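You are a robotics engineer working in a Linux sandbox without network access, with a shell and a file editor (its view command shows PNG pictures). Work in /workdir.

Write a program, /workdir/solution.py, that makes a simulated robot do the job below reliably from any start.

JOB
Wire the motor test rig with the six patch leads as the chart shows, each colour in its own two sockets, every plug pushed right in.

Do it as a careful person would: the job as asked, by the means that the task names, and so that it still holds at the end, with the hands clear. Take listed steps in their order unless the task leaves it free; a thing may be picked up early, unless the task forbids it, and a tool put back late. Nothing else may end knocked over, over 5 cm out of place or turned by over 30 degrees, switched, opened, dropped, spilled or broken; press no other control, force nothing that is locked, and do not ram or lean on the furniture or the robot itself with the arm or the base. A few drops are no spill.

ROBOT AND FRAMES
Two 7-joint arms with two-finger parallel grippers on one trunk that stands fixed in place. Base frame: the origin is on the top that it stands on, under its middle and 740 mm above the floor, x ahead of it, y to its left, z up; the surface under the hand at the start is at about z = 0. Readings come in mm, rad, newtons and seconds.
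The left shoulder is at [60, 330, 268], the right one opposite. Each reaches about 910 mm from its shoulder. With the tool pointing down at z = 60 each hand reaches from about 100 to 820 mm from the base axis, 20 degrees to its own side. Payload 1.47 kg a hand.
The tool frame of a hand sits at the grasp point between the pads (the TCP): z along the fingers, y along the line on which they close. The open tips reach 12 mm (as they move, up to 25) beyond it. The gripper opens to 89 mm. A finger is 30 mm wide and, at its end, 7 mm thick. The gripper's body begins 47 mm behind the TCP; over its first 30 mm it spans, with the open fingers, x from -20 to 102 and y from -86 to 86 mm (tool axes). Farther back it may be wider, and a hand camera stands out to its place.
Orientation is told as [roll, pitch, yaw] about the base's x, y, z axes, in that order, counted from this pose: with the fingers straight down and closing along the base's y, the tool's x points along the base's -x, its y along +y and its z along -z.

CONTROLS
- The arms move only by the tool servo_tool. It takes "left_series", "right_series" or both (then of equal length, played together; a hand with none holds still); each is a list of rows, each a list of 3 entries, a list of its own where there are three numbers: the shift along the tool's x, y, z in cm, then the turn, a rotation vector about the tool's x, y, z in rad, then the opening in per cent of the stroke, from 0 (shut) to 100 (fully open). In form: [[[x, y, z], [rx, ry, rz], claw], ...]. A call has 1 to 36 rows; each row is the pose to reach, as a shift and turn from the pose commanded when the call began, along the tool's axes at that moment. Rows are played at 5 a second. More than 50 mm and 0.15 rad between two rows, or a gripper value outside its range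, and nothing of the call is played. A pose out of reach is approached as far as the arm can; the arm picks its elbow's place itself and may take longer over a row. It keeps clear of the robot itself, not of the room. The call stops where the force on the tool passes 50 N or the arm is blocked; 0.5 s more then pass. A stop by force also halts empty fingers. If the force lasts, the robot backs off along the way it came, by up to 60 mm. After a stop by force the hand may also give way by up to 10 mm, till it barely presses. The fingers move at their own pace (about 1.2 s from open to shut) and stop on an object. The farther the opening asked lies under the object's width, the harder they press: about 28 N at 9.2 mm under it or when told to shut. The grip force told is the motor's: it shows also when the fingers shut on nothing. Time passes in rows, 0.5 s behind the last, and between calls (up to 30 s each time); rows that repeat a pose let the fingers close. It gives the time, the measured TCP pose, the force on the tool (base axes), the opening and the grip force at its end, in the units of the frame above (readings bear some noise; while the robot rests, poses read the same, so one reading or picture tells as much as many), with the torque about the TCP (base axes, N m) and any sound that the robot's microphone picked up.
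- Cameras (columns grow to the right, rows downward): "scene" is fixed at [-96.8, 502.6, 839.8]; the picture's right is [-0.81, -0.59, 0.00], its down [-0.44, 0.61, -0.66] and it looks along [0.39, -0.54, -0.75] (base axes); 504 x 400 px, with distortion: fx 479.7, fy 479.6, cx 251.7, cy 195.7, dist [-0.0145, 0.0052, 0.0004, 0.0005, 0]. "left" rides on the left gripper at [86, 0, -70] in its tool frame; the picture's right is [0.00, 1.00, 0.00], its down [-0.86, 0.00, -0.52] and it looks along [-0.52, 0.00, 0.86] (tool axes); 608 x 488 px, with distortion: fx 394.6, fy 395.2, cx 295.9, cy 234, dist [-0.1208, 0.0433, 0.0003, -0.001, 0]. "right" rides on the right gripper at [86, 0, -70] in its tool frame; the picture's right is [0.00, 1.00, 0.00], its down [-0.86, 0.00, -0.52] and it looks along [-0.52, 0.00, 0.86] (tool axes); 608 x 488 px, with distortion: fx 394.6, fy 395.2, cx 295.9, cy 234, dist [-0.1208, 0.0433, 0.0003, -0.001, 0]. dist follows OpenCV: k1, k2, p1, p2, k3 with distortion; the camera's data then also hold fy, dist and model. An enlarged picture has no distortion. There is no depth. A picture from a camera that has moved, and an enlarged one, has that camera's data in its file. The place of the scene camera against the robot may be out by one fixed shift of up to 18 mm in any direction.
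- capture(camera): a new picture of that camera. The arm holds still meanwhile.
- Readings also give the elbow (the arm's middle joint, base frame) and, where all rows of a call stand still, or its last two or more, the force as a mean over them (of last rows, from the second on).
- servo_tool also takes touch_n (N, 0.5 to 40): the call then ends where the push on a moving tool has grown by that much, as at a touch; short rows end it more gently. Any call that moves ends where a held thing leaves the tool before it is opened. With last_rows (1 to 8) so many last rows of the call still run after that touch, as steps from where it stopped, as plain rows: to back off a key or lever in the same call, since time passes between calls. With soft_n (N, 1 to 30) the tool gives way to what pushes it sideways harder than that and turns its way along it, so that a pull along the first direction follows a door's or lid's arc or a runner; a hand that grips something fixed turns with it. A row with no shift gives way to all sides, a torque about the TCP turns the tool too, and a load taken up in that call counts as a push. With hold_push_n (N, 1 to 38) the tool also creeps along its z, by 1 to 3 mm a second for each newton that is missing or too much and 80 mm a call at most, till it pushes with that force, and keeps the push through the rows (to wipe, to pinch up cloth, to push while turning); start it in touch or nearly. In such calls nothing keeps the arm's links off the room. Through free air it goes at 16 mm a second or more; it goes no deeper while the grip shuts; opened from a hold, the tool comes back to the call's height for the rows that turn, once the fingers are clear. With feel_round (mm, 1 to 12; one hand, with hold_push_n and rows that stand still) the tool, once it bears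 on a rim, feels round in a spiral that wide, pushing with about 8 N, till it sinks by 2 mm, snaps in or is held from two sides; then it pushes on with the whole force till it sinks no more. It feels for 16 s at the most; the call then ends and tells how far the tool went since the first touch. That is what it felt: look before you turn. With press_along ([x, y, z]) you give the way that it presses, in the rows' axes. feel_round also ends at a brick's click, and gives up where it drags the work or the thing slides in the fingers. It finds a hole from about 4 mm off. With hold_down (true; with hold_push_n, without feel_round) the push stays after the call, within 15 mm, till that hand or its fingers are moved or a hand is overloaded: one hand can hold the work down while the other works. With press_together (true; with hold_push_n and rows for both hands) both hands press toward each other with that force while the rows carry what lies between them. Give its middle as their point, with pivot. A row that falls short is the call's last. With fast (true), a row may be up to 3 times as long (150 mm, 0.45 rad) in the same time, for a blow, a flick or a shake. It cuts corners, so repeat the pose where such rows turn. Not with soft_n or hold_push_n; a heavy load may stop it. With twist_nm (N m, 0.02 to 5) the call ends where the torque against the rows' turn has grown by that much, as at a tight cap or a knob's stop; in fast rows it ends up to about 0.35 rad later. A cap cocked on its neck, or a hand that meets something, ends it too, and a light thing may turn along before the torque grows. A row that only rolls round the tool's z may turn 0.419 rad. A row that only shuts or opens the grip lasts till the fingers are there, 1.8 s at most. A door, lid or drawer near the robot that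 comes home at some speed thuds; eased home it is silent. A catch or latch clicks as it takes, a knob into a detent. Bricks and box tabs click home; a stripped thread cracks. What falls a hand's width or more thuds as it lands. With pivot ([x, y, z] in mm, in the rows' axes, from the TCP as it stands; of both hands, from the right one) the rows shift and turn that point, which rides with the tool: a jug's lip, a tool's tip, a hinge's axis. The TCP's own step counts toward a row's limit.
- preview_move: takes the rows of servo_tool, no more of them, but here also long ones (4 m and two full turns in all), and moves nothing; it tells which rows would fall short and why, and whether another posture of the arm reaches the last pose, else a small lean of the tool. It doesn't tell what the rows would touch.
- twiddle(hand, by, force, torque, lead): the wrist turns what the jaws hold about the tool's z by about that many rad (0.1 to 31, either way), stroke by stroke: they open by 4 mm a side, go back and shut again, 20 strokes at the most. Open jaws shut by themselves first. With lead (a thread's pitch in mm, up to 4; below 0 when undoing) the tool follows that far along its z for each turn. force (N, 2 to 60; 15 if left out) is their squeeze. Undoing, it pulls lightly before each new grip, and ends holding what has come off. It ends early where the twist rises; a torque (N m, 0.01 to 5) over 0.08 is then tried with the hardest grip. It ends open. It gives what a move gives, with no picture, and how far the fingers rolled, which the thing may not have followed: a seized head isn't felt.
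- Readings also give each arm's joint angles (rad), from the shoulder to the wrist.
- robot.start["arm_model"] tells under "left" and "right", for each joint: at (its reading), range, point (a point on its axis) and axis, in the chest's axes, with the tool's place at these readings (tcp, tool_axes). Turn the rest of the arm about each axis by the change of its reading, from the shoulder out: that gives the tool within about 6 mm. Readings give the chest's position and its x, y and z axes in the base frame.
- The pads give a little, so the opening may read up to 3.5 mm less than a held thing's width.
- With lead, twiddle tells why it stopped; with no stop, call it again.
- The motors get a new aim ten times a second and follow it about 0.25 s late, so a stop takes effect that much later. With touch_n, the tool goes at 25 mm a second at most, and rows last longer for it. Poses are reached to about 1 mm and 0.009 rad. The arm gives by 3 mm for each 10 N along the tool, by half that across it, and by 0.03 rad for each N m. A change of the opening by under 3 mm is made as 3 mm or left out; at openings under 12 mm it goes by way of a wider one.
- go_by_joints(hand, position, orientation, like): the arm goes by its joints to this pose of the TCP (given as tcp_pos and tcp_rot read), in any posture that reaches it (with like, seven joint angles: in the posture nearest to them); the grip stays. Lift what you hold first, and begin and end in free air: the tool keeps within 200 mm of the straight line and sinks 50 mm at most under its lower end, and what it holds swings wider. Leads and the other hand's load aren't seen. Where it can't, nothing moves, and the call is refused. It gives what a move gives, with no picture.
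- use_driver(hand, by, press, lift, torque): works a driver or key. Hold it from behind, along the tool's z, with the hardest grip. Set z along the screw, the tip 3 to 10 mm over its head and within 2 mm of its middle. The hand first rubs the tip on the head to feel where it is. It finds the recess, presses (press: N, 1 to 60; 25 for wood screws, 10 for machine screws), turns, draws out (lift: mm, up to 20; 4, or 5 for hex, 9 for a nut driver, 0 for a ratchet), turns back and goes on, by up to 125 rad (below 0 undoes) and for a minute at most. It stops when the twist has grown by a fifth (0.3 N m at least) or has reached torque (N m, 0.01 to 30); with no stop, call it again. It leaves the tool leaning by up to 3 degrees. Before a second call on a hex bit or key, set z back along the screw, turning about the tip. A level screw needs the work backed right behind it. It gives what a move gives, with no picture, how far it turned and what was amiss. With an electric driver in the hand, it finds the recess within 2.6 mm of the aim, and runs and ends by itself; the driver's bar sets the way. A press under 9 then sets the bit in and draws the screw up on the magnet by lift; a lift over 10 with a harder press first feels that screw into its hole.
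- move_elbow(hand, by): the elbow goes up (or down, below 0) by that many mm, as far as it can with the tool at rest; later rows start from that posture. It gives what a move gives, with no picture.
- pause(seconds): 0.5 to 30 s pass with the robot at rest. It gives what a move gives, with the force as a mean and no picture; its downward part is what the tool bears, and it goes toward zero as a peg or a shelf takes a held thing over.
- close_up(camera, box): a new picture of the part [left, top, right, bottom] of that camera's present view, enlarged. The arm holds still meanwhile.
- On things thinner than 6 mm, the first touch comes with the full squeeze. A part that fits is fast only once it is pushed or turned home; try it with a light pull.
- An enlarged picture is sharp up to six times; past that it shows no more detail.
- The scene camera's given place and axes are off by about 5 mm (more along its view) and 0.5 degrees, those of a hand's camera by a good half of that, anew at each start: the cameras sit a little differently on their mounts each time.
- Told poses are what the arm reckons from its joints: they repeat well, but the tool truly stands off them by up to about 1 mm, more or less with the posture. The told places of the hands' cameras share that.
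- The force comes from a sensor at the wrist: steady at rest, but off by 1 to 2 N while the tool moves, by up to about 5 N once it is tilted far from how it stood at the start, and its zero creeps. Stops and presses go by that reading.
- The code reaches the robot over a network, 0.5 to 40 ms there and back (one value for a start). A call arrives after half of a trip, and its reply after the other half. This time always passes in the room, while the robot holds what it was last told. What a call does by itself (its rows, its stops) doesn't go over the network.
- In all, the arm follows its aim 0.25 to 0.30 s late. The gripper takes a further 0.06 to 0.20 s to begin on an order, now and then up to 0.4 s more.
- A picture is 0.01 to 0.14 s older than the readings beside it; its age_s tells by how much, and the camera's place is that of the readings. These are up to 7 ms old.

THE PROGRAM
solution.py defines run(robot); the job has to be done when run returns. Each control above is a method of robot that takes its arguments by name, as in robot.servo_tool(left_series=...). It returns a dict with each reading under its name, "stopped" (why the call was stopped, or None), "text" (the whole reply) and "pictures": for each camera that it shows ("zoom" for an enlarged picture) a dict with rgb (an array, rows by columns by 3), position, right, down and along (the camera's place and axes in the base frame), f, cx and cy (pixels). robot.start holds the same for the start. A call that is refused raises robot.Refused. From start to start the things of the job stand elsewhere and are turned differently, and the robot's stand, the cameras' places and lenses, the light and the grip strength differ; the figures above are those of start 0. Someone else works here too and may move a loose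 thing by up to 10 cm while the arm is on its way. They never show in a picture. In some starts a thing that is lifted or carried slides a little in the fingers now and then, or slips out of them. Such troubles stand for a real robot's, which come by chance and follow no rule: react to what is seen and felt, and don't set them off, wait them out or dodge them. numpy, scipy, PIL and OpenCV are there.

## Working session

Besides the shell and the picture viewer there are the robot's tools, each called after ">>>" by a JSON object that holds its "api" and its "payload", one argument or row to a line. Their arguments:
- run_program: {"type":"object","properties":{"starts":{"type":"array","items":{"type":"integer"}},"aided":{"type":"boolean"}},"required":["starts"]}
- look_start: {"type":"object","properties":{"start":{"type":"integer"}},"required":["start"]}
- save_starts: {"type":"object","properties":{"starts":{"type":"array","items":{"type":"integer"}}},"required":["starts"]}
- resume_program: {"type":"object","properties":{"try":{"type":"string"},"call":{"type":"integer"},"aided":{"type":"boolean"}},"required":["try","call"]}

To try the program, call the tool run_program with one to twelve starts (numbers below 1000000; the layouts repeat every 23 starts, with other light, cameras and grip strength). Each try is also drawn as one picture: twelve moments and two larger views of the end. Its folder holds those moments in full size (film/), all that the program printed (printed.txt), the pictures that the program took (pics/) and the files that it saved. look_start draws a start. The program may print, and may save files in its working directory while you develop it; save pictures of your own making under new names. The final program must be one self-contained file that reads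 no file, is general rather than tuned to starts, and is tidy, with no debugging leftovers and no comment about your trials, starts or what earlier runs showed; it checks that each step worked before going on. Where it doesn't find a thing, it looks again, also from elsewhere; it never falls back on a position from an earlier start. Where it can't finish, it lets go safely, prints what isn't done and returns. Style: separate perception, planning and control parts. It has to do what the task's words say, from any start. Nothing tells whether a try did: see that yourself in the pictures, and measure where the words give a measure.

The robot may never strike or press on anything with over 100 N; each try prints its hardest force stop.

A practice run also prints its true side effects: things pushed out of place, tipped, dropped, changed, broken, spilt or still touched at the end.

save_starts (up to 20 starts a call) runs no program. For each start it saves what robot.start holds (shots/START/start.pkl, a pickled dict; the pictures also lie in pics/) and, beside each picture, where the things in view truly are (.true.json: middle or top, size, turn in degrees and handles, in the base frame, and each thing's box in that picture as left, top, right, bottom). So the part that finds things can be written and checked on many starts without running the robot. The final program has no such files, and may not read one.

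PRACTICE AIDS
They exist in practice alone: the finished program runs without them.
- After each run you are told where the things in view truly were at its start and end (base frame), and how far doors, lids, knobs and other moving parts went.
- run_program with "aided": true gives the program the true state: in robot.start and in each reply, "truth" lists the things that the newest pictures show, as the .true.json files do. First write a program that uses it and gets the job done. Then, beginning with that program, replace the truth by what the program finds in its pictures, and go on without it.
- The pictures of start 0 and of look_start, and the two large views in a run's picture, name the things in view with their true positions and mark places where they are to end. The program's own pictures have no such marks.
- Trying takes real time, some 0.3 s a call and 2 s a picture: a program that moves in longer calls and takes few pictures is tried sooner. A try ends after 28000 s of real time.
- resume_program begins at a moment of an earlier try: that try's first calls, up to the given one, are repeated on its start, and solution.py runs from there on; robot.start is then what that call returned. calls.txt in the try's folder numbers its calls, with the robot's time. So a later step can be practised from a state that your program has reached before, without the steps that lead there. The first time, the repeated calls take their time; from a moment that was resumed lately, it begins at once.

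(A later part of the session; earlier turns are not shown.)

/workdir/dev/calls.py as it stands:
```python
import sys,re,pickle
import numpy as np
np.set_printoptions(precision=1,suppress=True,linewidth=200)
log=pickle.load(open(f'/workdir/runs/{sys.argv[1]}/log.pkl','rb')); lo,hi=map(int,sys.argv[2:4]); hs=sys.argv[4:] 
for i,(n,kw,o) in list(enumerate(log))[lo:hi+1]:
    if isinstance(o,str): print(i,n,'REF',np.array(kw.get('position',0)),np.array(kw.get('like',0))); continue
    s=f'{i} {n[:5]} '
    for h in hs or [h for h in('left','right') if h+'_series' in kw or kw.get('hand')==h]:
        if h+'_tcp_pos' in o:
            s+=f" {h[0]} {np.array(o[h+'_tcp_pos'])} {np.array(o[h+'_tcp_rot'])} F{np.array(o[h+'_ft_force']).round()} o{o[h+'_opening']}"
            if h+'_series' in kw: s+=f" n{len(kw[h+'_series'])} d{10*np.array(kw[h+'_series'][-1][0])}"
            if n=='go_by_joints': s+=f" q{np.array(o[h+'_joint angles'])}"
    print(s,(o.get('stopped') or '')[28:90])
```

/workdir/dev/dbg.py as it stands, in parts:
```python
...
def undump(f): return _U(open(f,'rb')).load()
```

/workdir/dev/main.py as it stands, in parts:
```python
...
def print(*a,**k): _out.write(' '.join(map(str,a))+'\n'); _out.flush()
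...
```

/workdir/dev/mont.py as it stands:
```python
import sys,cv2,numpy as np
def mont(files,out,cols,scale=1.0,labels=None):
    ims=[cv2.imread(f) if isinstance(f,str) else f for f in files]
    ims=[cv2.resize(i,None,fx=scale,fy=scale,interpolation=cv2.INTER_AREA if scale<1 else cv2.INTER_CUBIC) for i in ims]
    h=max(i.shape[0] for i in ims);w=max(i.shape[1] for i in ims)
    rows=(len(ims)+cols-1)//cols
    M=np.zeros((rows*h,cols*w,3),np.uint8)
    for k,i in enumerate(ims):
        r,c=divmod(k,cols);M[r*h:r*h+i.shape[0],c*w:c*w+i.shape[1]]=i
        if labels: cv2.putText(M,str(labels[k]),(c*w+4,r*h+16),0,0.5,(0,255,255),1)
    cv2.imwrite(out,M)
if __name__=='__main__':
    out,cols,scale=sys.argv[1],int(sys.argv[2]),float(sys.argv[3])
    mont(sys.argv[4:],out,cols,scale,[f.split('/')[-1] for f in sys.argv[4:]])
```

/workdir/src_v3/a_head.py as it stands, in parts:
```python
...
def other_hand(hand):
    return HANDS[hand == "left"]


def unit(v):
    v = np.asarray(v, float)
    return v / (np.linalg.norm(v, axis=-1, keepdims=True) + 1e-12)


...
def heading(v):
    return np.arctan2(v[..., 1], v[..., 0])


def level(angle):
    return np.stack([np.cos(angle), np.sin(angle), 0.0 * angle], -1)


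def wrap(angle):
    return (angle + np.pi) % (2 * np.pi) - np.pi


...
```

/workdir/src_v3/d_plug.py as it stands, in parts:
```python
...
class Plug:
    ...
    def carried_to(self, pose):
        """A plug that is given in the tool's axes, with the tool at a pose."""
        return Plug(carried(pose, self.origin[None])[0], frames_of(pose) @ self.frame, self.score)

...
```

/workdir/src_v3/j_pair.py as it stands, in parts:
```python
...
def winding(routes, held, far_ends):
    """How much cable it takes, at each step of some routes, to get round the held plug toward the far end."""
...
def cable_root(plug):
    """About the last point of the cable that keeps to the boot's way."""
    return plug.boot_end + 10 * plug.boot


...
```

>>> {"api": "resume_program", "payload": {
  "try": "035_start5",
  "call": 315
}}

```text
start 5: the program ran to its end; ended at 554 s after 13 calls; force stops 0; side effects: blue patch b is still touched; picture: runs/036_start5/film.png
truly, at the start (base frame, mm): red patch lead middle [239.0, 348.0, 20.0]; red banana plug middle [162.0, 324.0, 10.0], turned 79.0 degrees; red banana plug middle [336.0, 370.0, 7.0], turned -169.0 degrees; black patch lead middle [226.0, 236.0, 21.0]; black banana plug middle [131.0, 214.0, 6.0], turned 46.0 degrees; black banana plug middle [324.0, 258.0, 27.0], turned -168.0 degrees; white patch lead middle [330.0, 285.0, 24.0]; white banana plug middle [230.0, 289.0, 24.0], turned 0.0 degrees; white banana plug middle [430.0, 289.0, 24.0], turned 180.0 degrees; yellow patch lead middle [231.0, -319.0, 28.0]; yellow banana plug middle [158.0, -314.0, 9.0], turned -141.0 degrees; yellow banana plug middle [331.0, -317.0, 27.0], turned -176.0 degrees; blue patch lead middle [341.0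, -302.0, 24.0]; blue banana plug middle [302.0, -319.0, 26.0], turned -27.0 degrees; blue banana plug middle [351.0, -283.0, 26.0], turned 114.0 degrees; green patch lead middle [398.0, -348.0, 24.0]
truly, at the end (base frame, mm): red patch lead middle [239.0, 348.0, 20.0]; red banana plug middle [162.0, 324.0, 10.0], turned 79.0 degrees; red banana plug middle [336.0, 370.0, 7.0], turned -169.0 degrees; black patch lead middle [226.0, 236.0, 21.0]; black banana plug middle [131.0, 214.0, 6.0], turned 46.0 degrees; black banana plug middle [324.0, 258.0, 27.0], turned -168.0 degrees; white patch lead middle [330.0, 285.0, 24.0]; white banana plug middle [230.0, 289.0, 24.0], turned 0.0 degrees; white banana plug middle [430.0, 289.0, 24.0], turned 180.0 degrees; yellow patch lead middle [365.0, -184.0, 46.0]; yellow banana plug middle [373.0, -239.0, 11.0], turned -74.0 degrees; yellow banana plug middle [353.0, -105.0, 22.0], turned -101.0 degrees; blue patch lead middle [320.0, -122.0, 98.0]; blue banana plug middle [294.0, -101.0, 51.0], turned -174.0 degrees; blue banana plug middle [378.0, -147.0, 119.0], turned -162.0 degrees; green patch lead middle [275.0, -119.0, 67.0]
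```

```bash
cd /workdir; ls runs/036_start5/pics | tail -20; cat runs/036_start5/calls.txt | tail -16; python3 dev/mont.py view/a.png 4 0.9 $(ls runs/036_start5/pics/*zoom*.png | tail -7)
```

```text
361_zoom.json
361_zoom.png
363_zoom.json
363_zoom.png
365_zoom.json
365_zoom.png
367_zoom.json
367_zoom.png
369_zoom.json
369_zoom.png
371_zoom.json
371_zoom.png
374_zoom.json
374_zoom.png
313 540.8 s servo_tool
314 541.6 s servo_tool
315 542.4 s servo_tool
316 542.4 s close_up
317 543.6 s servo_tool
318 543.7 s close_up
319 546.3 s servo_tool
320 546.3 s close_up
321 547.9 s go_by_joints
322 547.9 s close_up
323 549.1 s servo_tool
324 549.2 s close_up
325 551.0 s servo_tool
326 551.0 s close_up
327 554.4 s servo_tool
328 554.4 s close_up
```

View /workdir/view/a.png

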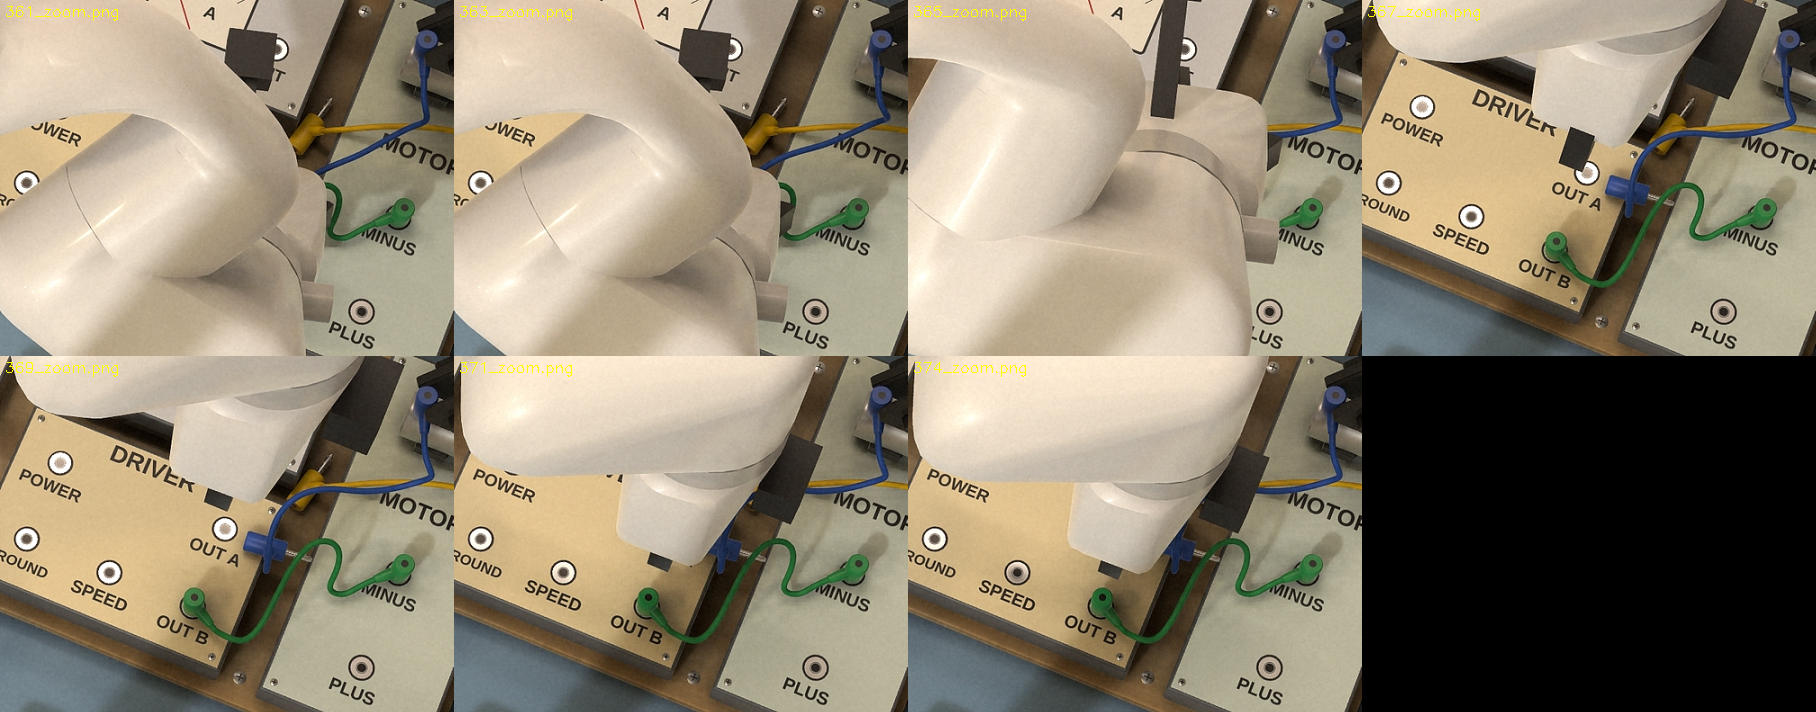

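```bash
cd /workdir; python3 dev/show.py 035_start5 295 330; python3 dev/calls.py 035_start5 305 322 left right; cat dev/ten.py; cat dev/dbg.py
```

```text
; nearer [-0.7 -1.0 -1.2] 0 d012 t112 b68 s0.71; sh 11; descent 2.8 16 7; dep 5.3; stood 9.3; IN blue OUT A; press -3.6
321/554s Setback: there is no plug in OUT A
305 servo  l [333.8 -57.2 204.5] [ 0.3 -0.3 -2.6] F[ 0. -0.  0.] o11.5 n14 d[ 31.5 -25.3  38.7] r [ 427.3 -164.6  212.3] [-0.1  0.9 -1.1] F[-1.  0. -0.] o11.5 n14 d[-47.8 -16.7  60.5] 
306 servo  l [295.1 -70.8 149.1] [ 0.   0.6 -2.9] F[ 0. -1.  0.] o11.5 n14 d[-23.3 -29.1  58.3] r [ 403.3 -164.4  154.1] [-0.1  0.9 -1.1] F[-0.  0. -0.] o11.5 n14 d[-38.  -16.3  47.1] 
307 servo  l [286.6 -69.5 132.3] [ 0.   0.6 -2.9] F[ 0. -1.  0.] o11.5 n2 d[-15.7  -2.5   9.4] r [ 396.7 -164.9  138.3] [-0.1  0.9 -1.1] F[-1.  0. -0.] o11.5 n2 d[-10.3  -5.   13.4] 
308 servo  l [286.8 -70.3  90.2] [-0.   0.6 -2.9] F[ 0. -0.  0.] o11.5 n3 d[-23.7   0.9  34.6] r [ 396.3 -164.8  138.5] [-0.1  0.9 -1.1] F[-0.  0. -0.] o11.5 
309 servo  l [287.4 -71.5  82. ] [-0.   0.6 -2.9] F[-0. -0.  0.] o11.5 n12 d[-9.5  0.3 14.6] r [ 396.3 -164.8  138.5] [-0.1  0.9 -1.1] F[-0.  0. -0.] o11.5 : the force on the tool changed by as much as was asked; the c
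310 servo  l [287.4 -71.5  82. ] [-0.   0.6 -2.9] F[-1.  1.  3.] o11.5 n1 d[-1.1 -0.1  1.3] r [ 396.3 -164.8  138.5] [-0.1  0.9 -1.1] F[-0.  0. -0.] o11.5 
311 servo  l [286.7 -70.5  79.5] [-0.   0.6 -2.9] F[-0.  0.  2.] o11.5 n1 d[-1.1 -0.5  1.2] r [ 396.3 -164.7  138.5] [-0.1  0.9 -1.1] F[-1.  0. -0.] o11.5 
312 servo  l [286.9 -70.6  77.8] [-0.   0.6 -2.9] F[-0.  1.  6.] o11.5 n1 d[-1.3 -0.2  1.8] r [ 396.3 -164.7  138.5] [-0.1  0.9 -1.1] F[-0.  0. -0.] o11.5 
313 servo  l [286.8 -70.5  77.8] [ 0.   0.6 -2.9] F[1. 0. 5.] o11.5 n1 d[-0.6 -0.7  0.8] r [ 396.3 -164.7  138.5] [-0.1  0.9 -1.1] F[-0.  0. -0.] o11.5 
314 servo  l [286.9 -70.3  77.9] [ 0.   0.6 -2.9] F[ 1. -2.  3.] o11.5 n1 d[ 1.2 -0.1 -1.3] r [ 396.3 -164.7  138.5] [-0.1  0.9 -1.1] F[-0.  0. -0.] o11.5 
315 servo  l [286.9 -70.3  78. ] [ 0.   0.6 -2.9] F[ 1. -1.  2.] o11.5 n1 d[ 0.5  0.6 -0.6] r [ 396.3 -164.7  138.5] [-0.1  0.9 -1.1] F[-0.  0. -0.] o11.5 
316 servo  l [286.8 -70.3  77.9] [ 0.   0.6 -2.9] F[ 0. -0.  0.] o19.5 n1 d[0. 0. 0.] r [ 396.4 -164.8  138.5] [-0.1  0.9 -1.1] F[-0.  0. -0.] o11.5 
317 servo  l [286.8 -69.7 207.2] [ 0.   0.6 -2.9] F[ 0. -1.  0.] o19.5 n6 d[  74.4    0.  -106.6] r [ 396.4 -164.8  138.5] [-0.1  0.9 -1.1] F[-0.  0. -0.] o11.5 
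318 go_by  l [298.  -67.  220.1] [ 0.   0.  -1.6] F[ 0. -0.  0.] o19.5 q[ 0.2 -0.   0.8  2.1  0.   1.1  2.6] r [ 396.4 -164.8  138.5] [-0.1  0.9 -1.1] F[-0.  0. -0.] o11.5 q[-0.3  0.2  0.3  2.2  0.7  1.3 -2.4] 
319 servo  l [298.1 -67.  220.2] [ 0.   0.  -1.6] F[ 0. -0.  0.] o0.0 n1 d[0. 0. 0.] r [ 396.3 -164.8  138.5] [-0.1  0.9 -1.1] F[-0.  0. -0.] o11.5 
320 servo  l [296.8 -68.7 107.5] [ 0.  -0.  -1.6] F[ 0. -0.  0.] o0.0 n6 d[ -1.3  -0.9 112.4] r [ 396.3 -164.8  138.5] [-0.1  0.9 -1.1] F[-0.  0. -0.] o11.5 
321 servo  l [297.  -68.2  87.1] [ 0.  -0.  -1.6] F[ 0. -1.  0.] o0.0 n14 d[ 0.7  0.7 20.8] r [ 396.3 -164.8  138.5] [-0.1  0.9 -1.1] F[-0.  0.  0.] o11.5 
322 servo  l [298.6 -67.4 217.4] [-0.  -0.  -1.6] F[ 0. -1.  0.] o0.0 n5 d[  -0.2    0.2 -130. ] r [ 396.3 -164.8  138.5] [-0.1  0.9 -1.1] F[-0.  0.  0.] o11.5 
from dbg import *
import re,sys
for d in sorted(glob.glob('/workdir/runs/%s_start*'%sys.argv[1])):
    log=pickle.load(open(d+'/log.pkl','rb')); L=open(d+'/dbg.txt').read().split('\n'); des=None
    for k,l in enumerate(L):
        m=re.match(r'\[(\d+) \d+s\] (\w+) (.*)',l)
        if not m: continue
        i=int(m[1])
        if m[2]=='descent': des=(i,m[3])
        if m[2]=='stood' and des:
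            hand='left' if 'left_series' in log[i][1] else 'right'; o=other_hand(hand)
            F=lambda j,h=o: np.array(log[j][2][h+'_ft_force'])
            two=[j for j in range(des[0],i) if 'left_series' in log[j][1] and 'right_series' in log[j][1]]
            pr=next((x.split('press')[1] for x in L[k:k+4] if '] press' in x),'')
            print(d[-7:],i,des[1][:4],'stood',m[3],'press',pr,'| hover',F(two[-1])-F(i+2),'in',F(i)-F(i+2),'open',F(i+1)-F(i+2),'own',F(i,hand)-F(i+2,hand)); des=None
import pickle,glob,time,sys,os
sys.path.insert(0,'/workdir/dev')
from mont import mont
for _f in sorted(glob.glob('/workdir/src/*.py')): exec(compile(open(_f).read(),_f,'exec'))
np.set_printoptions(precision=2,suppress=True,linewidth=200)
def draw_plug(view,plug,im=None,col=(0,255,0)):
    im=view.rgb[...,::-1].copy() if im is None else im
    _,uv,n,l,parts=PlugFitter.outline(PlugFitter.__new__(PlugFitter),view,plug.origin[None],plug.frame[None],1.0)
    for p,w in zip(uv[0],l[0]):
        if w>0: cv2.circle(im,(int(round(p[0])),int(round(p[1]))),1,col,-1)
    return im
def load_run(d):
    """The recorder's log with the pixels put back (lazily)."""
    log=pickle.load(open(d+'/log.pkl','rb')); files=sorted((f for f in glob.glob(d+'/pics/*.png') if not f.split('/')[-1].startswith('000_')),key=lambda f:int(f.split('/')[-1].split('_')[0]))
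    k=0
    for name,kw,o in log:
        if isinstance(o,str): continue
        for c,p in o['pictures'].items():
            if name=='start': p['file']=f'{d}/pics/000_{c}.png'
            elif k<len(files): p['file']=files[k]; k+=1
    return log
def pic(entry):
    p=dict(list(entry[2]['pictures'].values())[0]); p['rgb']=cv2.imread(p['file'])[...,::-1].copy(); return p
def run_views(d):
    """Calibrated views of a recorded run: rig, {log index: View}, log."""
    log=load_run(d); K={h:Kinematics(log[0][2],h) for h in HANDS}; q={}; at={}
    for i,e in enumerate(log):
        if isinstance(e[2],str): continue
        for h in HANDS:
            if h+'_joint angles' in e[2]: q[h]=np.array(e[2][h+'_joint angles'])
        if e[0] in('capture','close_up') and e[1]['camera'] in HANDS: at[i]=(e[1]['camera'],q[e[1]['camera']])
    if not os.path.exists(d+'/cal2.pkl'):
        place=pickle.load(open(d+'/cal.pkl','rb'))[0]; rig=Rig(*place); looks=[]
        for i,(h,j) in at.items():
            if log[i][0]=='capture':
                p=pic(log[i]); seen=sight_sockets(View(p),rig)
                if len(seen)>=5: looks.append((h,j,p,seen))
        rig,cal,mis=calibrate(looks,rig,K); pickle.dump((rig.place,{h:c.errors for h,c in cal.items()}),open(d+'/cal2.pkl','wb')); print(d,rig.place,round(mis,2),len(looks))
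    place,err=pickle.load(open(d+'/cal2.pkl','rb')); cal={h:Calibration(K[h],err[h]) for h in HANDS}
    def view(i): v=cal[at[i][0]].view(pic(log[i]),at[i][1]); v.hand,v.joints=at[i]; return v
    return Rig(*place),view,log
def run_room(d):
    rig,view,log=run_views(d); K={h:Kinematics(log[0][2],h) for h in HANDS}; room=Room(rig,K,{h:np.array(log[0][2][h+'_joint angles']) for h in HANDS})
    marks=pickle.load(open(d+'/cal.pkl','rb'))[2]
    room.chart=locate_chart(view([m for m in marks if m[1]=='chart'][0][0]),rig)[0]
    return room,view,log,marks
def tcentre(p): return p.origin+4*p.boot+5*p.pin
import types
sys.modules['sol']=types.ModuleType('sol'); sys.modules['sol'].__dict__.update(globals())
def debug(*a,**k): pass
def plain_room(xy,d='/workdir/runs/029_start12'):
    st=pickle.load(open(d+'/log.pkl','rb'))[0][2]; K={h:Kinematics(st,h) for h in HANDS}
    room=Room(Rig(xy[0],xy[1],0),K,{h:np.array(st[h+'_joint angles']) for h in HANDS})
    room.chart=Chart(room.rig.to_base([147.,0,0]),0)
    for h in HANDS:
        j,c=parking_choices(room,h); room.joints[h]=j[c.argmin()]
    return room
LAYOUTS=[(330,-15),(330,-65),(330,-115),(280,-115),(280,-165),(330,-215),(280,-265),(330,-315)]
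WIRING={'red':('+12 V','IN'),'black':('0 V','GROUND'),'white':('PULSE','SPEED'),'yellow':('POWER','OUT'),'blue':('OUT A','PLUS'),'green':('OUT B','MINUS')}
def fake_job(xy):
    room=plain_room(xy); cell=Cell.__new__(Cell); cell.room=room; cell.parked=set(HANDS); cell.rng=np.random.default_rng(0)
    cell.arms=types.SimpleNamespace(kinematics=room.kinematics,joints=room.joints)
    j=Job.__new__(Job); j.cell=cell; j.arms=cell.arms; j.wiring=WIRING; j.lookout=Lookout(cell); j.seated={}; j.standing={}; j.failed_grasps=[]; j.failed_landings=[]; j.tries=dict.fromkeys(COLOURS,0)
    return j
class _U(pickle.Unpickler):
    def persistent_load(s,p): return None
def undump(f): return _U(open(f,'rb')).load()
```

```bash
cd /workdir/dev; cat > first.py <<'E'
from dbg import *
import re,sys
for d in sorted(glob.glob('/workdir/runs/%s_start*'%sys.argv[1])):
    log=pickle.load(open(d+'/log.pkl','rb')); L=open(d+'/dbg.txt').read().split('\n'); des=None
    for k,l in enumerate(L):
        m=re.match(r'\[(\d+) \d+s\] (\w+) (.*)',l)
        if not m: continue
        i=int(m[1])
        if m[2]=='descent': des=(i,m[3])
        if m[2]=='stood' and des:
            room,poses,helds,errand,hand=undump(d+'/plan_descent%04d.pkl'%des[0]); o=other_hand(hand)
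            P=lambda h: np.r_[log[i][2][h+'_tcp_pos'],log[i][2][h+'_tcp_rot']]
            a,b=helds[hand].carried_to(P(hand)),helds[o].carried_to(P(o))
            x=level(P(hand)[5]+np.pi) # the way the fingers point
            pr=next((x.split('press')[1] for x in L[k:k+5] if '] press' in x),'')
            rel=lambda v: int(np.degrees(wrap(heading(v)-heading(x))))
            w=cable_root(b)-a.boot_end
            print(d[-11:],i,errand.names[hand],'stood',m[3],'press',pr,'pitch %d'%np.degrees(P(hand)[4]),'boot',rel(a.boot),'far',rel(w),'dist %d up %d'%(np.linalg.norm(w),w[2]),'wind %d'%winding(P(hand)[None],helds[hand],cable_root(b))[0], 'farboot %d'%np.degrees(np.arccos(unit(-w)@b.boot))); des=None
E
python3 first.py 035; python3 first.py 034 2>&1 | tail -60
```

```text
/035_start2 175 PLUS stood 7.3  press  -3.3  pitch 55 boot -179 far -38 dist 131 up 63 wind 21 farboot 89
/035_start2 230 PLUS stood 9.4  press  0.0  pitch 55 boot -30 far -46 dist 112 up 66 wind 0 farboot 97
/035_start2 375 POWER stood 11.5  press  -0.1  pitch 19 boot -179 far -102 dist 121 up 68 wind 8 farboot 90
/035_start2 582 GROUND stood 7.8  press  -3.9  pitch 35 boot -179 far 58 dist 128 up 64 wind 17 farboot 87
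/035_start2 631 GROUND stood 11.2  press  0.3  pitch 20 boot -179 far 44 dist 134 up 68 wind 19 farboot 86
/035_start4 141 OUT A stood 9.3  press  1.5  pitch 62 boot -179 far 81 dist 125 up 66 wind 13 farboot 67
/035_start4 338 OUT A stood 11.1  press  0.0  pitch 45 boot 179 far -35 dist 136 up 69 wind 21 farboot 64
/035_start4 473 GROUND stood 12.7  press  -0.1  pitch 46 boot 179 far 43 dist 134 up 68 wind 20 farboot 89
/035_start4 624 MINUS stood 10.7  press  -0.1  pitch 0 boot -179 far -178 dist 112 up 67 wind 0 farboot 108
/035_start4 778 OUT stood 10.4  press  -0.1  pitch 35 boot -179 far 21 dist 137 up 67 wind 23 farboot 76
/035_start4 940 PULSE stood 13.1  press  -0.3  pitch 0 boot 179 far -127 dist 117 up 71 wind 4 farboot 83
/035_start4 1097 +12 V stood 13.2  press  -0.3  pitch 45 boot 179 far -45 dist 135 up 71 wind 19 farboot 79
/035_start5 188 MINUS stood 9.5  press  0.2  pitch 35 boot 179 far 91 dist 121 up 67 wind 11 farboot 60
/035_start5 315 OUT A stood 9.3  press  -3.6  pitch 34 boot -179 far -61 dist 130 up 66 wind 16 farboot 69
/035_start5 359 OUT A stood 11.9  press  -0.4  pitch 36 boot 179 far -62 dist 131 up 69 wind 16 farboot 83
/035_start5 509 OUT stood 11.0  press  0.1  pitch 35 boot 15 far -73 dist 123 up 67 wind 10 farboot 80
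/035_start5 661 SPEED stood 11.9  press  0.4  pitch 20 boot 179 far 48 dist 133 up 69 wind 19 farboot 103
/035_start5 958 GROUND stood 8.2  press  0.2  pitch 19 boot -179 far 106 dist 118 up 64 wind 8 farboot 83
034_start11 391 OUT B stood 14.0  press  pitch 0 boot 179 far -121 dist 127 up 80 wind 6 farboot 69
034_start11 500 POWER stood 11.2  press  pitch 0 boot -179 far 156 dist 121 up 77 wind 1 farboot 65
034_start11 665 SPEED stood 9.0  press  pitch 45 boot 179 far 30 dist 144 up 74 wind 22 farboot 77
034_start11 851 0 V stood 7.3  press  pitch 0 boot 0 far -135 dist 141 up 73 wind 19 farboot 92
034_start11 941 0 V stood 9.8  press  pitch 19 boot 0 far 131 dist 143 up 76 wind 19 farboot 62
034_start14 133 PULSE stood 11.7  press  pitch 0 boot -179 far -129 dist 127 up 79 wind 4 farboot 69
034_start14 243 +12 V stood 10.9  press  pitch 45 boot 179 far 53 dist 141 up 77 wind 18 farboot 85
034_start14 374 OUT A stood 7.2  press  pitch 54 boot 29 far 47 dist 119 up 73 wind 0 farboot 68
034_start14 833 OUT A stood 11.1  press  pitch 56 boot 30 far 13 dist 122 up 75 wind 0 farboot 45
034_start14 958 MINUS stood 9.3  press  pitch 55 boot 72 far -42 dist 139 up 76 wind 15 farboot 124
034_start15 137 +12 V stood 8.6  press  pitch 20 boot 179 far 66 dist 136 up 73 wind 15 farboot 78
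034_start15 265 IN stood 10.8  press  pitch 36 boot -179 far -67 dist 139 up 78 wind 15 farboot 93
034_start15 394 OUT A stood 6.3  press  pitch 55 boot 179 far 67 dist 135 up 70 wind 15 farboot 81
034_start15 490 OUT A stood 8.0  press  pitch 20 boot 0 far 51 dist 122 up 72 wind 4 farboot 62
034_start15 585 OUT A stood 9.2  press  pitch 55 boot -179 far 66 dist 136 up 75 wind 15 farboot 60
034_start15 704 OUT B stood 8.9  press  pitch 55 boot -14 far 82 dist 132 up 73 wind 12 farboot 81
034_start15 824 POWER stood 9.2  press  pitch 36 boot 179 far 65 dist 137 up 74 wind 16 farboot 85
034_start15 921 POWER stood 10.9  press  pitch 35 boot 179 far 72 dist 135 up 76 wind 14 farboot 62
034_start18 135 IN stood 10.6  press  pitch 19 boot -179 far -96 dist 132 up 77 wind 10 farboot 82
034_start18 255 OUT A stood 10.2  press  pitch 0 boot 0 far -67 dist 128 up 77 wind 7 farboot 68
034_start18 417 OUT B stood 11.0  press  pitch 55 boot 15 far 34 dist 122 up 77 wind 0 farboot 74
034_start18 540 POWER stood 10.1  press  pitch 54 boot 29 far -32 dist 125 up 76 wind 6 farboot 45
034_start18 661 SPEED stood 10.3  press  pitch 20 boot -179 far -96 dist 131 up 77 wind 10 farboot 92
034_start18 778 0 V stood 9.0  press  pitch 0 boot 179 far 152 dist 122 up 76 wind 1 farboot 87
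/034_start2 206 POWER stood 10.8  press  pitch 19 boot -179 far 44 dist 141 up 76 wind 19 farboot 67
/034_start2 502 PULSE stood 10.8  press  pitch 34 boot -179 far -76 dist 137 up 78 wind 13 farboot 62
/034_start2 651 GROUND stood 10.6  press  pitch 35 boot -179 far 45 dist 142 up 76 wind 19 farboot 86
/034_start2 1048 PLUS stood 10.5  press  pitch 44 boot -179 far -20 dist 147 up 75 wind 23 farboot 51
034_start20 174 PLUS stood 9.1  press  pitch 34 boot -179 far -134 dist 124 up 76 wind 3 farboot 65
034_start20 299 OUT B stood 9.0  press  pitch 46 boot 178 far 82 dist 129 up 73 wind 12 farboot 95
034_start20 345 OUT B stood 10.6  press  pitch 55 boot 60 far 95 dist 123 up 77 wind 2 farboot 86
034_start20 527 OUT stood 11.0  press  pitch 20 boot -179 far -112 dist 128 up 78 wind 7 farboot 63
034_start20 662 IN stood 9.8  press  pitch 55 boot 179 far 81 dist 136 up 78 wind 12 farboot 94
034_start20 774 SPEED stood 12.4  press  pitch 45 boot 15 far -52 dist 129 up 78 wind 7 farboot 63
034_start20 939 GROUND stood 10.2  press  pitch 19 boot 179 far 58 dist 140 up 78 wind 17 farboot 85
/034_start3 129 IN stood 12.0  press  pitch 0 boot 0 far 67 dist 129 up 78 wind 7 farboot 83
/034_start3 275 OUT A stood 10.1  press  pitch 35 boot 60 far 26 dist 128 up 77 wind 2 farboot 69
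/034_start3 514 PLUS stood 7.0  press  pitch 44 boot -48 far -9 dist 122 up 74 wind 2 farboot 57
/034_start3 625 OUT A stood 8.0  press  pitch 19 boot -179 far -139 dist 123 up 74 wind 2 farboot 76
/034_start3 837 POWER stood 4.2  press  pitch 20 boot 179 far 52 dist 141 up 70 wind 18 farboot 64
/034_start3 847 OUT stood 11.9  press  pitch 55 boot 89 far 62 dist 121 up 79 wind 1 farboot 109
/034_start3 949 POWER stood 10.6  press  pitch 35 boot -179 far 72 dist 139 up 77 wind 14 farboot 83
/034_start4 142 OUT A stood 5.7  press  pitch 62 boot 179 far 3 dist 146 up 73 wind 24 farboot 27
/034_start4 151 PLUS stood 9.2  press  pitch 65 boot -56 far -107 dist 124 up 73 wind 4 farboot 125
/034_start5 148 SPEED stood 11.1  press  pitch 20 boot -179 far 62 dist 140 up 78 wind 16 farboot 60
/034_start5 269 OUT B stood 9.9  press  pitch 0 boot -179 far -122 dist 125 up 77 wind 5 farboot 91
/034_start5 386 OUT A stood 12.9  press  pitch 35 boot -179 far -48 dist 144 up 80 wind 18 farboot 72
/034_start5 544 OUT stood 4.9  press  pitch 55 boot 30 far 45 dist 112 up 71 wind 0 farboot 59
/034_start5 558 POWER stood 4.7  press  pitch 20 boot 179 far -106 dist 128 up 72 wind 8 farboot 50
/034_start5 605 POWER stood 7.7  press  pitch 0 boot 0 far -45 dist 123 up 76 wind 3 farboot 42
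/034_start5 721 POWER stood 11.5  press  pitch 19 boot 179 far -122 dist 126 up 78 wind 5 farboot 77
/034_start5 844 GROUND stood 8.7  press  pitch 0 boot -179 far 122 dist 125 up 75 wind 5 farboot 91
/034_start9 179 PLUS stood 9.5  press  pitch 44 boot 179 far 86 dist 134 up 76 wind 12 farboot 105
/034_start9 299 OUT B stood 9.7  press  pitch 0 boot 0 far 73 dist 127 up 77 wind 8 farboot 64
/034_start9 411 POWER stood 10.6  press  pitch 19 boot -179 far -100 dist 129 up 77 wind 9 farboot 85
/034_start9 519 POWER stood 8.3  press  pitch 55 boot -179 far 38 dist 136 up 70 wind 21 farboot 57
/034_start9 563 POWER stood 11.9  press  pitch 61 boot 29 far 54 dist 121 up 79 wind 1 farboot 67
/034_start9 678 IN stood 11.6  press  pitch 19 boot 179 far -97 dist 132 up 79 wind 9 farboot 92
/034_start9 807 SPEED stood 9.0  press  pitch 62 boot 179 far -26 dist 143 up 74 wind 22 farboot 26
/034_start9 1011 GROUND stood 10.5  press  pitch 62 boot -179 far 58 dist 140 up 78 wind 17 farboot 79
```

```bash
cd /workdir/dev; cat > fd.py <<'E'
from dbg import *
import re,sys
for d in sorted(glob.glob('/workdir/runs/%s_start*'%sys.argv[1]))[:3]:
    log=pickle.load(open(d+'/log.pkl','rb')); L=open(d+'/dbg.txt').read().split('\n')
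    for k,l in enumerate(L):
        m=re.match(r'\[(\d+) \d+s\] (\w+) (.*)',l)
        if not m: continue
        i=int(m[1])
        if m[2] in('press','stood'):
            hand='left' if 'left_series' in log[i][1] else 'right'
            j=i
            while 'touch_n' not in log[j][1]: j-=1
            z=np.array([log[n][2][hand+'_tcp_pos'][2] for n in range(j,i+1)]); F=np.array([log[n][2][hand+'_ft_force'] for n in range(j,i+1)])-np.array(log[j-1][2][hand+'_ft_force'])
            v=float(m[3]); 
            dep=(16-v-(z-z.min())) if m[2]=='press' else v-(z-z[-1])
            print(m[2],' '.join('%.1f:%d%s'%(a,round(f[2]),'/%d'%round(np.hypot(*f[:2])) if np.hypot(*f[:2])>1.5 else '') for a,f in zip(dep,F)))
E
python3 fd.py 035 | head -90
```

```text
stood 4.2:0/2 5.2:1/3 6.9:3 7.8:6 8.0:6 7.3:2
press 19.3:0
stood 5.0:2 5.0:3 7.5:3 8.9:3 9.5:6 9.4:1
press 9.6:0 9.7:6 10.1:8 11.5:13/2 11.9:16/2 16.0:11 15.5:2 15.8:10/2 15.9:15/3 15.7:3/2 15.7:1
stood 6.7:1 6.6:4/3 7.4:6/2 9.3:2 11.4:4 11.4:0/2
press 9.3:0 9.4:4 10.7:8 11.6:13/2 12.3:16/2 16.0:11 16.0:3/2 16.0:2 15.8:0 16.2:9/2 16.2:14/3 16.1:3 15.9:1
stood 5.4:0 6.6:2/3 8.0:3 9.0:5 11.5:2 11.5:0/2
press 9.3:1 9.3:6/2 10.2:8 11.1:15/3 11.7:17/2 15.8:8 15.8:3/2 15.8:1 16.0:9/3 16.0:15/5 16.1:0
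stood 0.8:0 8.8:1 8.8:3 8.9:8/2 8.9:8/2 8.9:7 8.8:3 8.7:-2/4 8.7:0
press 9.4:0 9.5:4 10.1:9 11.0:12/2 11.4:16/3 15.8:11 15.9:3/2 15.9:2/2 15.9:1 15.8:7/2 15.8:13/4 15.8:3/2 15.7:2/2 15.8:1
stood 6.0:1 6.6:3 7.5:5 8.3:6 8.3:6 8.2:2 7.8:2
press 19.9:1
stood 8.1:0 8.2:2 9.0:3 11.2:3 11.2:0/3 11.2:0
press 8.6:1 8.7:5 8.8:13/3 10.1:10/2 10.6:17/4 14.6:8 15.7:17/2 15.7:3/2 15.4:1 15.4:9/3 15.4:17/6 15.4:1
stood 5.7:-2 7.3:2 8.6:2 9.6:6 9.5:0/2
press 9.6:0 9.6:4 10.2:11/3 10.8:12/2 11.9:15/2 16.1:11 16.1:3/2 16.1:2 16.0:1 16.1:7/2 15.9:14/4 15.9:2 15.9:2/2 15.9:1
stood 8.0:0 7.8:3 9.2:3 9.3:0/2
press 8.9:0 8.9:4 9.2:10/2 10.2:12/2 11.4:14/2 13.3:16/2 14.5:17/2 14.1:25/2 14.1:26 14.1:28/2 14.1:28 14.2:30/2 14.2:30 14.0:10/2 13.7:6 13.8:3 13.7:1
stood 4.6:2 4.7:4 5.8:6 6.9:3 9.1:4 9.0:0/2
press 9.1:1 9.0:5 9.0:10/3 9.2:17/4 11.1:12 15.1:9 15.3:3 15.3:3 14.5:0 15.3:6 15.6:15/4 15.6:3 15.9:1
stood 6.0:-2 6.2:2 8.2:3 9.1:6/2 9.1:6 9.1:3 8.8:-2/2 8.8:0
press 7.7:0 7.7:5 8.2:10/2 9.4:13/2 10.2:16/2 11.8:17/2 13.5:18/2 11.7:4/2 11.9:3 11.6:0 11.7:11/3 11.8:15/4 11.5:1
stood 8.7:2 8.7:3/2 11.1:3 11.1:1
press 9.4:0 9.4:4 9.9:8/2 9.8:12/2 11.8:16/3 15.9:10 15.8:4/2 15.8:2/2 15.8:1 15.8:6/2 15.9:14/5 16.0:3/2 15.9:2/2 15.8:1
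stood 4.5:2 4.6:4/2 5.0:5 6.8:3 8.1:3 8.4:2/2 8.3:-2/2 8.3:0
press 9.4:1 9.7:5 10.3:8 11.1:12/2 11.4:18/3 16.0:10 16.1:3/2 16.1:1 16.1:9/3 16.2:15/4 15.8:2
stood 3.5:0 12.7:1
press 10.7:0 10.6:5 10.7:13/3 11.5:13 14.6:9 16.0:15/2 16.0:2 16.0:1 16.1:8/2 16.1:16/4 15.9:1
stood 4.8:1 5.1:5 5.5:6/2 5.6:6 8.0:3 7.9:0/2
press 8.5:0 8.6:4 8.7:11/3 8.8:13/3 10.7:13/2 15.0:8 15.4:3 15.1:2 15.1:1 15.1:7 15.3:16/5 15.8:2 15.5:1
stood 1.4:0 10.7:1
press 10.9:1 10.9:5 11.1:12/4 11.3:12/2 15.4:8 15.6:3 15.6:1 15.8:7 16.1:15/4 16.0:2
stood 6.8:-3 7.2:2 8.7:2 10.0:4 9.9:2/2 10.0:0
press 9.6:1 9.5:5 10.5:9 11.2:14/3 11.9:17/3 15.3:11 15.5:2 15.5:1 15.8:10/3 16.3:11/2 15.9:2
stood 5.8:2 5.8:3 6.4:6/2 8.4:2 10.4:3 10.4:1
press 9.0:1 9.1:6/2 9.2:12/3 9.4:14/2 9.5:20/4 9.8:18/2 10.9:23/4 14.9:9/3 16.1:19/2 15.8:1 16.1:12/5 16.1:18/6 15.1:0
stood 1.1:0 9.9:1 9.9:4 10.0:9/3 9.9:4/2 10.0:10/2 9.9:0/2
press 9.5:1 9.6:5 10.4:9 11.5:12/2 16.1:9 16.0:1 16.1:8/3 16.1:15/3 15.9:3 15.9:1
stood 3.4:0 13.1:1
press 10.8:1 10.8:6 11.0:10 11.5:14/2 14.8:8 16.2:16/2 16.2:3 16.1:1 16.2:9/2 16.3:17/4 16.0:1
stood 1.4:0 10.3:0 10.3:3 10.4:9/3 10.4:7 10.4:7 10.3:1/3 10.3:0
press 10.3:0 10.2:5 10.7:10/2 11.1:14/3 12.3:17/3 16.1:10 16.0:2 16.0:1 16.5:8/2 16.6:16/4 16.2:2 16.0:0
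stood 4.0:0 13.2:1
press 10.5:0 10.6:5 10.8:12/3 11.4:13/2 12.2:16/3 16.0:10 16.1:2 16.2:10/2 16.3:16/4 16.1:1
stood 7.0:-2/2 6.9:2/3 7.8:3 9.2:3 9.9:6/2 9.8:1/3 9.8:2/2 9.8:3 9.8:-2/2
press 9.8:1 9.6:3 9.9:9/2 10.1:13/4 11.8:14/2 16.0:9 15.9:4 15.9:3/2 15.9:2 15.9:1 15.9:6/2 16.0:12/4 16.1:3 15.8:3 15.8:1
stood -0.3:1 9.5:1 9.5:4 9.5:7/2 9.6:9 9.6:6 9.5:0/3 9.5:0
press 9.7:0 10.0:4/2 10.1:10/2 10.8:14/3 14.8:8 15.8:14 15.6:4 15.8:2 15.6:7 15.6:15/5 15.6:2 15.3:0
stood 5.5:-2 5.5:3 7.1:3 8.3:4 8.3:6 8.3:2/2 8.3:1/2
press 9.5:0 9.6:4 10.7:8/2 11.1:11/2 11.5:15/3 16.4:11 16.3:3/2 16.3:2 16.1:1 16.4:6/2 16.4:14/3 16.3:3/2 16.2:2 16.3:1
stood 5.3:0 5.3:2 7.8:2 9.5:5/2 9.5:5 9.4:2/2 9.3:1
press 19.6:0
stood 1.0:0 11.9:1
press 10.6:0 10.6:4 10.8:10/2 10.9:14/3 12.4:15 16.4:11 16.2:3/2 16.2:2 16.2:1 16.2:7/2 16.3:14/5 16.2:2
stood 5.3:-3 6.4:3 8.5:4 9.0:6 9.0:6 8.8:0/3 8.8:0
press 9.6:0 9.7:4 10.5:10 11.3:14/2 11.8:15/2 15.7:11 15.7:2 15.7:3 15.7:1 15.8:8/2 15.8:15/4 15.6:3 15.6:1
stood 1.4:0 11.0:1
press 9.9:1 10.2:6/2 10.3:12/3 11.0:14/2 11.4:15/2 15.9:11 15.7:3 14.8:0 15.8:8/3 15.9:15/4 15.7:2 15.7:1
stood 5.9:-2 6.0:3/2 7.5:3 8.6:4 9.2:6 9.2:2 9.2:0/2
press 9.8:0 9.8:4 10.2:12/3 11.2:12/2 12.0:16/3 16.4:10 16.4:3/2 16.4:1 16.5:7/2 16.4:15/5 16.1:2/2 16.1:2/2 16.1:1
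stood 1.8:0 11.9:1
press 10.4:1 10.4:6/2 10.4:9 11.1:17/4 14.8:8 15.5:15/3 15.5:2 15.6:1 15.4:9/3 15.5:13/3 15.4:2 15.4:0
stood 6.8:-1 7.1:3 9.5:3 10.1:3 10.5:6 10.5:0/2 10.5:0
press 10.2:0 10.2:5 10.4:12/2 10.6:15/3 11.8:14/2 16.3:9/2 16.1:3/2 16.1:1 16.2:9/4 16.2:16/3 16.1:1
stood 5.2:0/2 5.1:2/2 6.2:2 7.7:3 8.2:6 8.2:2/3 8.2:0/2
press 9.5:1 9.5:4 9.8:10/2 10.1:14/3 11.5:14 15.7:10 15.8:3/2 15.8:3/2 15.5:1 15.6:7/2 15.6:14/4 15.6:2/2 15.6:1
stood 5.5:-3 6.8:2/2 8.1:3 8.7:8 8.8:8 8.6:-1/3 8.7:0
press 9.6:0 10.0:4 10.8:9 11.4:14/3 12.0:15/2 16.4:9 16.2:3/2 16.2:3/2 16.3:1 16.5:8/3 16.6:14/4 16.3:3 16.3:1
```

```bash
cd /workdir; grep -n "class Clutter" -A75 src/e_leads.py; grep -n "def settled" -A25 src/*.py | cut -d- -f3- | head -40
```

```text
src/e_leads.py:142:def settled(plug, rig):
    """The plug set down on the surface, if it was measured to lie about on it."""
    skin = plug.skin()
    gap = (skin[:, 2] - rig.height(skin, -1.5)).min()
    return plug.moved(-gap * UP) if -3.0 < gap < 1.3 else plug


def near_pose(plug, shift, spin):
    """A prior for the fitter that keeps a plug within about `shift` mm and `spin` rad of a pose."""
    return lambda origin, frame: np.r_[(origin - plug.origin) / shift, turn_between(plug.frame, frame) / spin]


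class StandingPlugFitter(PlugFitter):
    """Fits a plug that stands in a socket, right home or not."""

    def telling(self, points, parts):
        return (parts != FACE) & (points[..., 2] > PANEL_Z + 0.5)

    def fit(self, socket):
        def in_socket(origin, frame):
            return np.r_[np.cross(socket - origin, frame[:, 2]) / 1.0, frame[:2, 2] / 0.1]

        plugs = [seated_plug(socket + proud * UP, boot) for proud, boot in grid(range(0, 14, 2), np.arange(36) * np.pi / 18)]
        return self.best_of(np.array([p.origin for p in plugs]), np.array([p.frame for p in plugs]), 1.8, 5, in_socket)
```

```bash
cd /workdir; cat src/e_tangle.py; cd dev; time python3 pin.py
```

```text
# ======================================================================
# Perception: what lies round a plug, and which lead lies on which
# ======================================================================

def cable_maps(view, px_per_mm):
    """For each colour, where a lead surely is: shadows and sunlit bench are left out."""
    salient = lead_maps(view, px_per_mm)[0]
    log = log_colours(cv2.GaussianBlur(view.rgb, (0, 0), 0.8))
    most, least = log.max(-1), log.min(-1)
    dark = sigmoid((np.percentile(most, 70) - 0.85 - most) / 0.08) * sigmoid((0.34 - (most - least)) / 0.03)
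    black = cv2.morphologyEx(salient["black"] * dark, cv2.MORPH_CLOSE, disc(1.0 * px_per_mm))
    return {**salient, "black": black, "white": salient["white"] * sigmoid((0.28 - (most - least)) / 0.02)}


def behind_plug(eye, points, plug, margin):
    """Whether each point's line of sight meets the plug, and whether it does so before the point."""
    local, eye = (points - plug.origin) @ plug.frame, (eye - plug.origin) @ plug.frame
    rays = unit(local - eye)
    meets = (_passes_cylinder(local, rays, 2, BODY_RADIUS + margin, BODY_TOP - margin, BODY_FOOT + margin)
             | _passes_cylinder(local, rays, 2, PIN_RADIUS + margin, BODY_FOOT, PIN_TIP + margin)
             | _passes_cylinder(local, rays, 0, 3.0 + margin, 0.0, BOOT_END))
    return meets, meets & (((local - BODY_MIDDLE * UP) * rays).sum(-1) > 0)


class Clutter:
    """The leads round a place as a map of heights, from two or more views. A plug that is named is left out,
    and so are black and white on the rig's panels, which are printed in them."""

    CELL, REACH = 1.25, 45.0

    def __init__(self, views, rig, place, colour, plug=None):
        self.low = place[:2] - self.REACH
        ticks = np.arange(0, 2 * self.REACH, self.CELL)
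        columns = self.low + grid(ticks, ticks)
        ground = rig.height(columns)
        levels = np.arange(max(ground.min(), place[2] - 45) + CABLE_RADIUS, place[2] + 32, 1.5)
        points = lifted(np.repeat(columns[:, None], len(levels), 1), levels)
        printed = within(BOARD, rig.to_local(lifted(columns, 0)), 4)
        filled = {c: (levels > ground[:, None] + 1.0) & ~(printed[:, None] & (c in GREYS)) for c in COLOURS}
        for i, view in enumerate(views):
            scale = view.px_per_mm(place)
            uv = view.project(points) + (scale * plug.slides[i] if plug else 0)
            meets, hidden = behind_plug(view.position, points, plug, 1.0) if plug else np.zeros(2, bool)
            for c, image in cable_maps(view, scale).items():
                image = cv2.dilate(cv2.erode(image, disc(0.7 * scale)), disc((1.3 if i else 0.7) * scale))
                there = (sample(image, uv) > 0.5) & view.contains(uv) & ~(meets if c in (colour, *GREYS) else hidden)
                filled[c] &= there | (hidden & (i > 0))
        self.points = {c: points[filled[c]] for c in COLOURS}
        if plug:
            filled[colour] &= np.linalg.norm(points - plug.boot_end - 2 * plug.boot, axis=-1) > 8
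        self.tops = (np.any(list(filled.values()), 0) * levels).max(1).reshape(len(ticks), -1).astype(np.float32)

    def heights(self, points, margin):
        """The height of the highest lead within `margin` of each point; zero where there is none."""
        tops = np.pad(cv2.dilate(self.tops, disc(margin / self.CELL)) if margin else self.tops, 1)
        cells = np.clip(np.round((points[..., :2] - self.low) / self.CELL).astype(int) + 1, 0, len(tops) - 1)
        return tops[cells[..., 0], cells[..., 1]]


def crossing_leads(view, room, colours):
    """The pairs of colours (upper, lower) where a view shows one lead cutting across another."""
    shrink = 2.0 / view.px_per_mm(cast(view, view.size / 2, room.rig)[0])

    def small(image):
        return cv2.resize(image, None, fx=shrink, fy=shrink, interpolation=cv2.INTER_AREA)

    ground, maps = small(ground_map(view, room.rig)), cable_maps(view, 2.0 / shrink)
    local = room.rig.to_local(ground[..., :3])
    bench = ~within(TRAY, local) & (local[..., 1] > SIDE_WALL_Y) & (room.chart.distance(ground[..., :3]) > 5)
    plain = bench & (ground[..., 3] < 0.1) & ~within(BOARD, local, 4)
    masks = {c: ndimage.binary_opening((small(maps[c]) > 0.5) & (plain if c in GREYS else bench), disc(1)) for c in colours}
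    pairs = set()
    for lower, mask in masks.items():
        bridged = np.zeros(mask.shape, bool)
        for way in level(np.arange(12) * np.pi / 12)[:, :2]:
            for gap in (6, 10, 16):
                steps = [np.round(sign * (gap + more) * way).astype(int) for sign in (1, -1) for more in (0, 4, 8)]
                bridged |= np.all([np.roll(mask, step, (0, 1)) for step in steps], 0)
        pairs |= {(upper, lower) for upper in masks if upper != lower and (bridged & masks[upper]).sum() > 12}
    return pairs
035_start2 302 green [ -48.1  -382.24   12.69] pin [0.03 0.85 0.53] boot [ 0.98  0.07 -0.17]
  places 10 ok 0
035_start2 312 green [ 132.04 -385.1    14.62] pin [0.08 0.67 0.74] boot [ 0.41  0.66 -0.63]
  places 4 ok 0
035_start2 1193 red [-25.79 394.06   7.95] pin [-0.12 -0.96 -0.26] boot [ 0.99 -0.12 -0.02]
  places 14 ok 0
035_start2 1204 red [160.54 346.3    6.38] pin [-1.    0.08  0.03] boot [ 0.07  0.98 -0.2 ]
  places 1 ok 0
035_start5 727 red [-173.07  339.86    6.1 ] pin [ 0.98 -0.2  -0.02] boot [0.09 0.35 0.93]
  places 10 ok 10
    3.6 [-181.89  341.66    6.25] 12.0 2 [None, None]
    6.0 [-171.5   346.15   22.89] 3.2 1 [None, None]
    6.2 [-145.51  347.51   22.84] 3.2 6 [None, None]
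    6.2 [-145.43  347.56   22.85] 3.2 6 [None, None]
035_start5 737 red [  9.06 390.57   6.04] pin [ 0.19 -0.98 -0.01] boot [-0.96 -0.19  0.22]
  places 13 ok 0
035_start2 1309 white [ -95.1  -315.33   27.32] pin [-0.39  0.92 -0.  ] boot [0.55 0.23 0.8 ]
  places 37 ok 26
    2.0 [ -91.6  -323.62   27.33] 12.0 6 [None, None]
    3.8 [-101.71 -299.67   27.31] 3.7 6 [None, None]
    4.6 [ -85.23 -311.15   41.78] 3.2 6 [None, None]
    7.7 [-126.66 -297.76   27.37] 3.2 6 [None, None]
035_start2 1320 white [-137.11 -328.6    15.32] pin [ 0.27 -0.44  0.86] boot [0.2  0.89 0.4 ]
  places 26 ok 18
    5.1 [-133.48 -312.52   22.55] 3.2 6 [None, None]
    6.6 [-123.41 -296.64   32.93] 3.2 6 [None, None]
    6.7 [-122.64 -297.22   34.79] 3.2 6 [None, None]
    6.7 [-127.71 -295.17   24.54] 3.2 6 [None, None]
real	0m14.056s
user	0m13.223s
sys	0m1.020s
```

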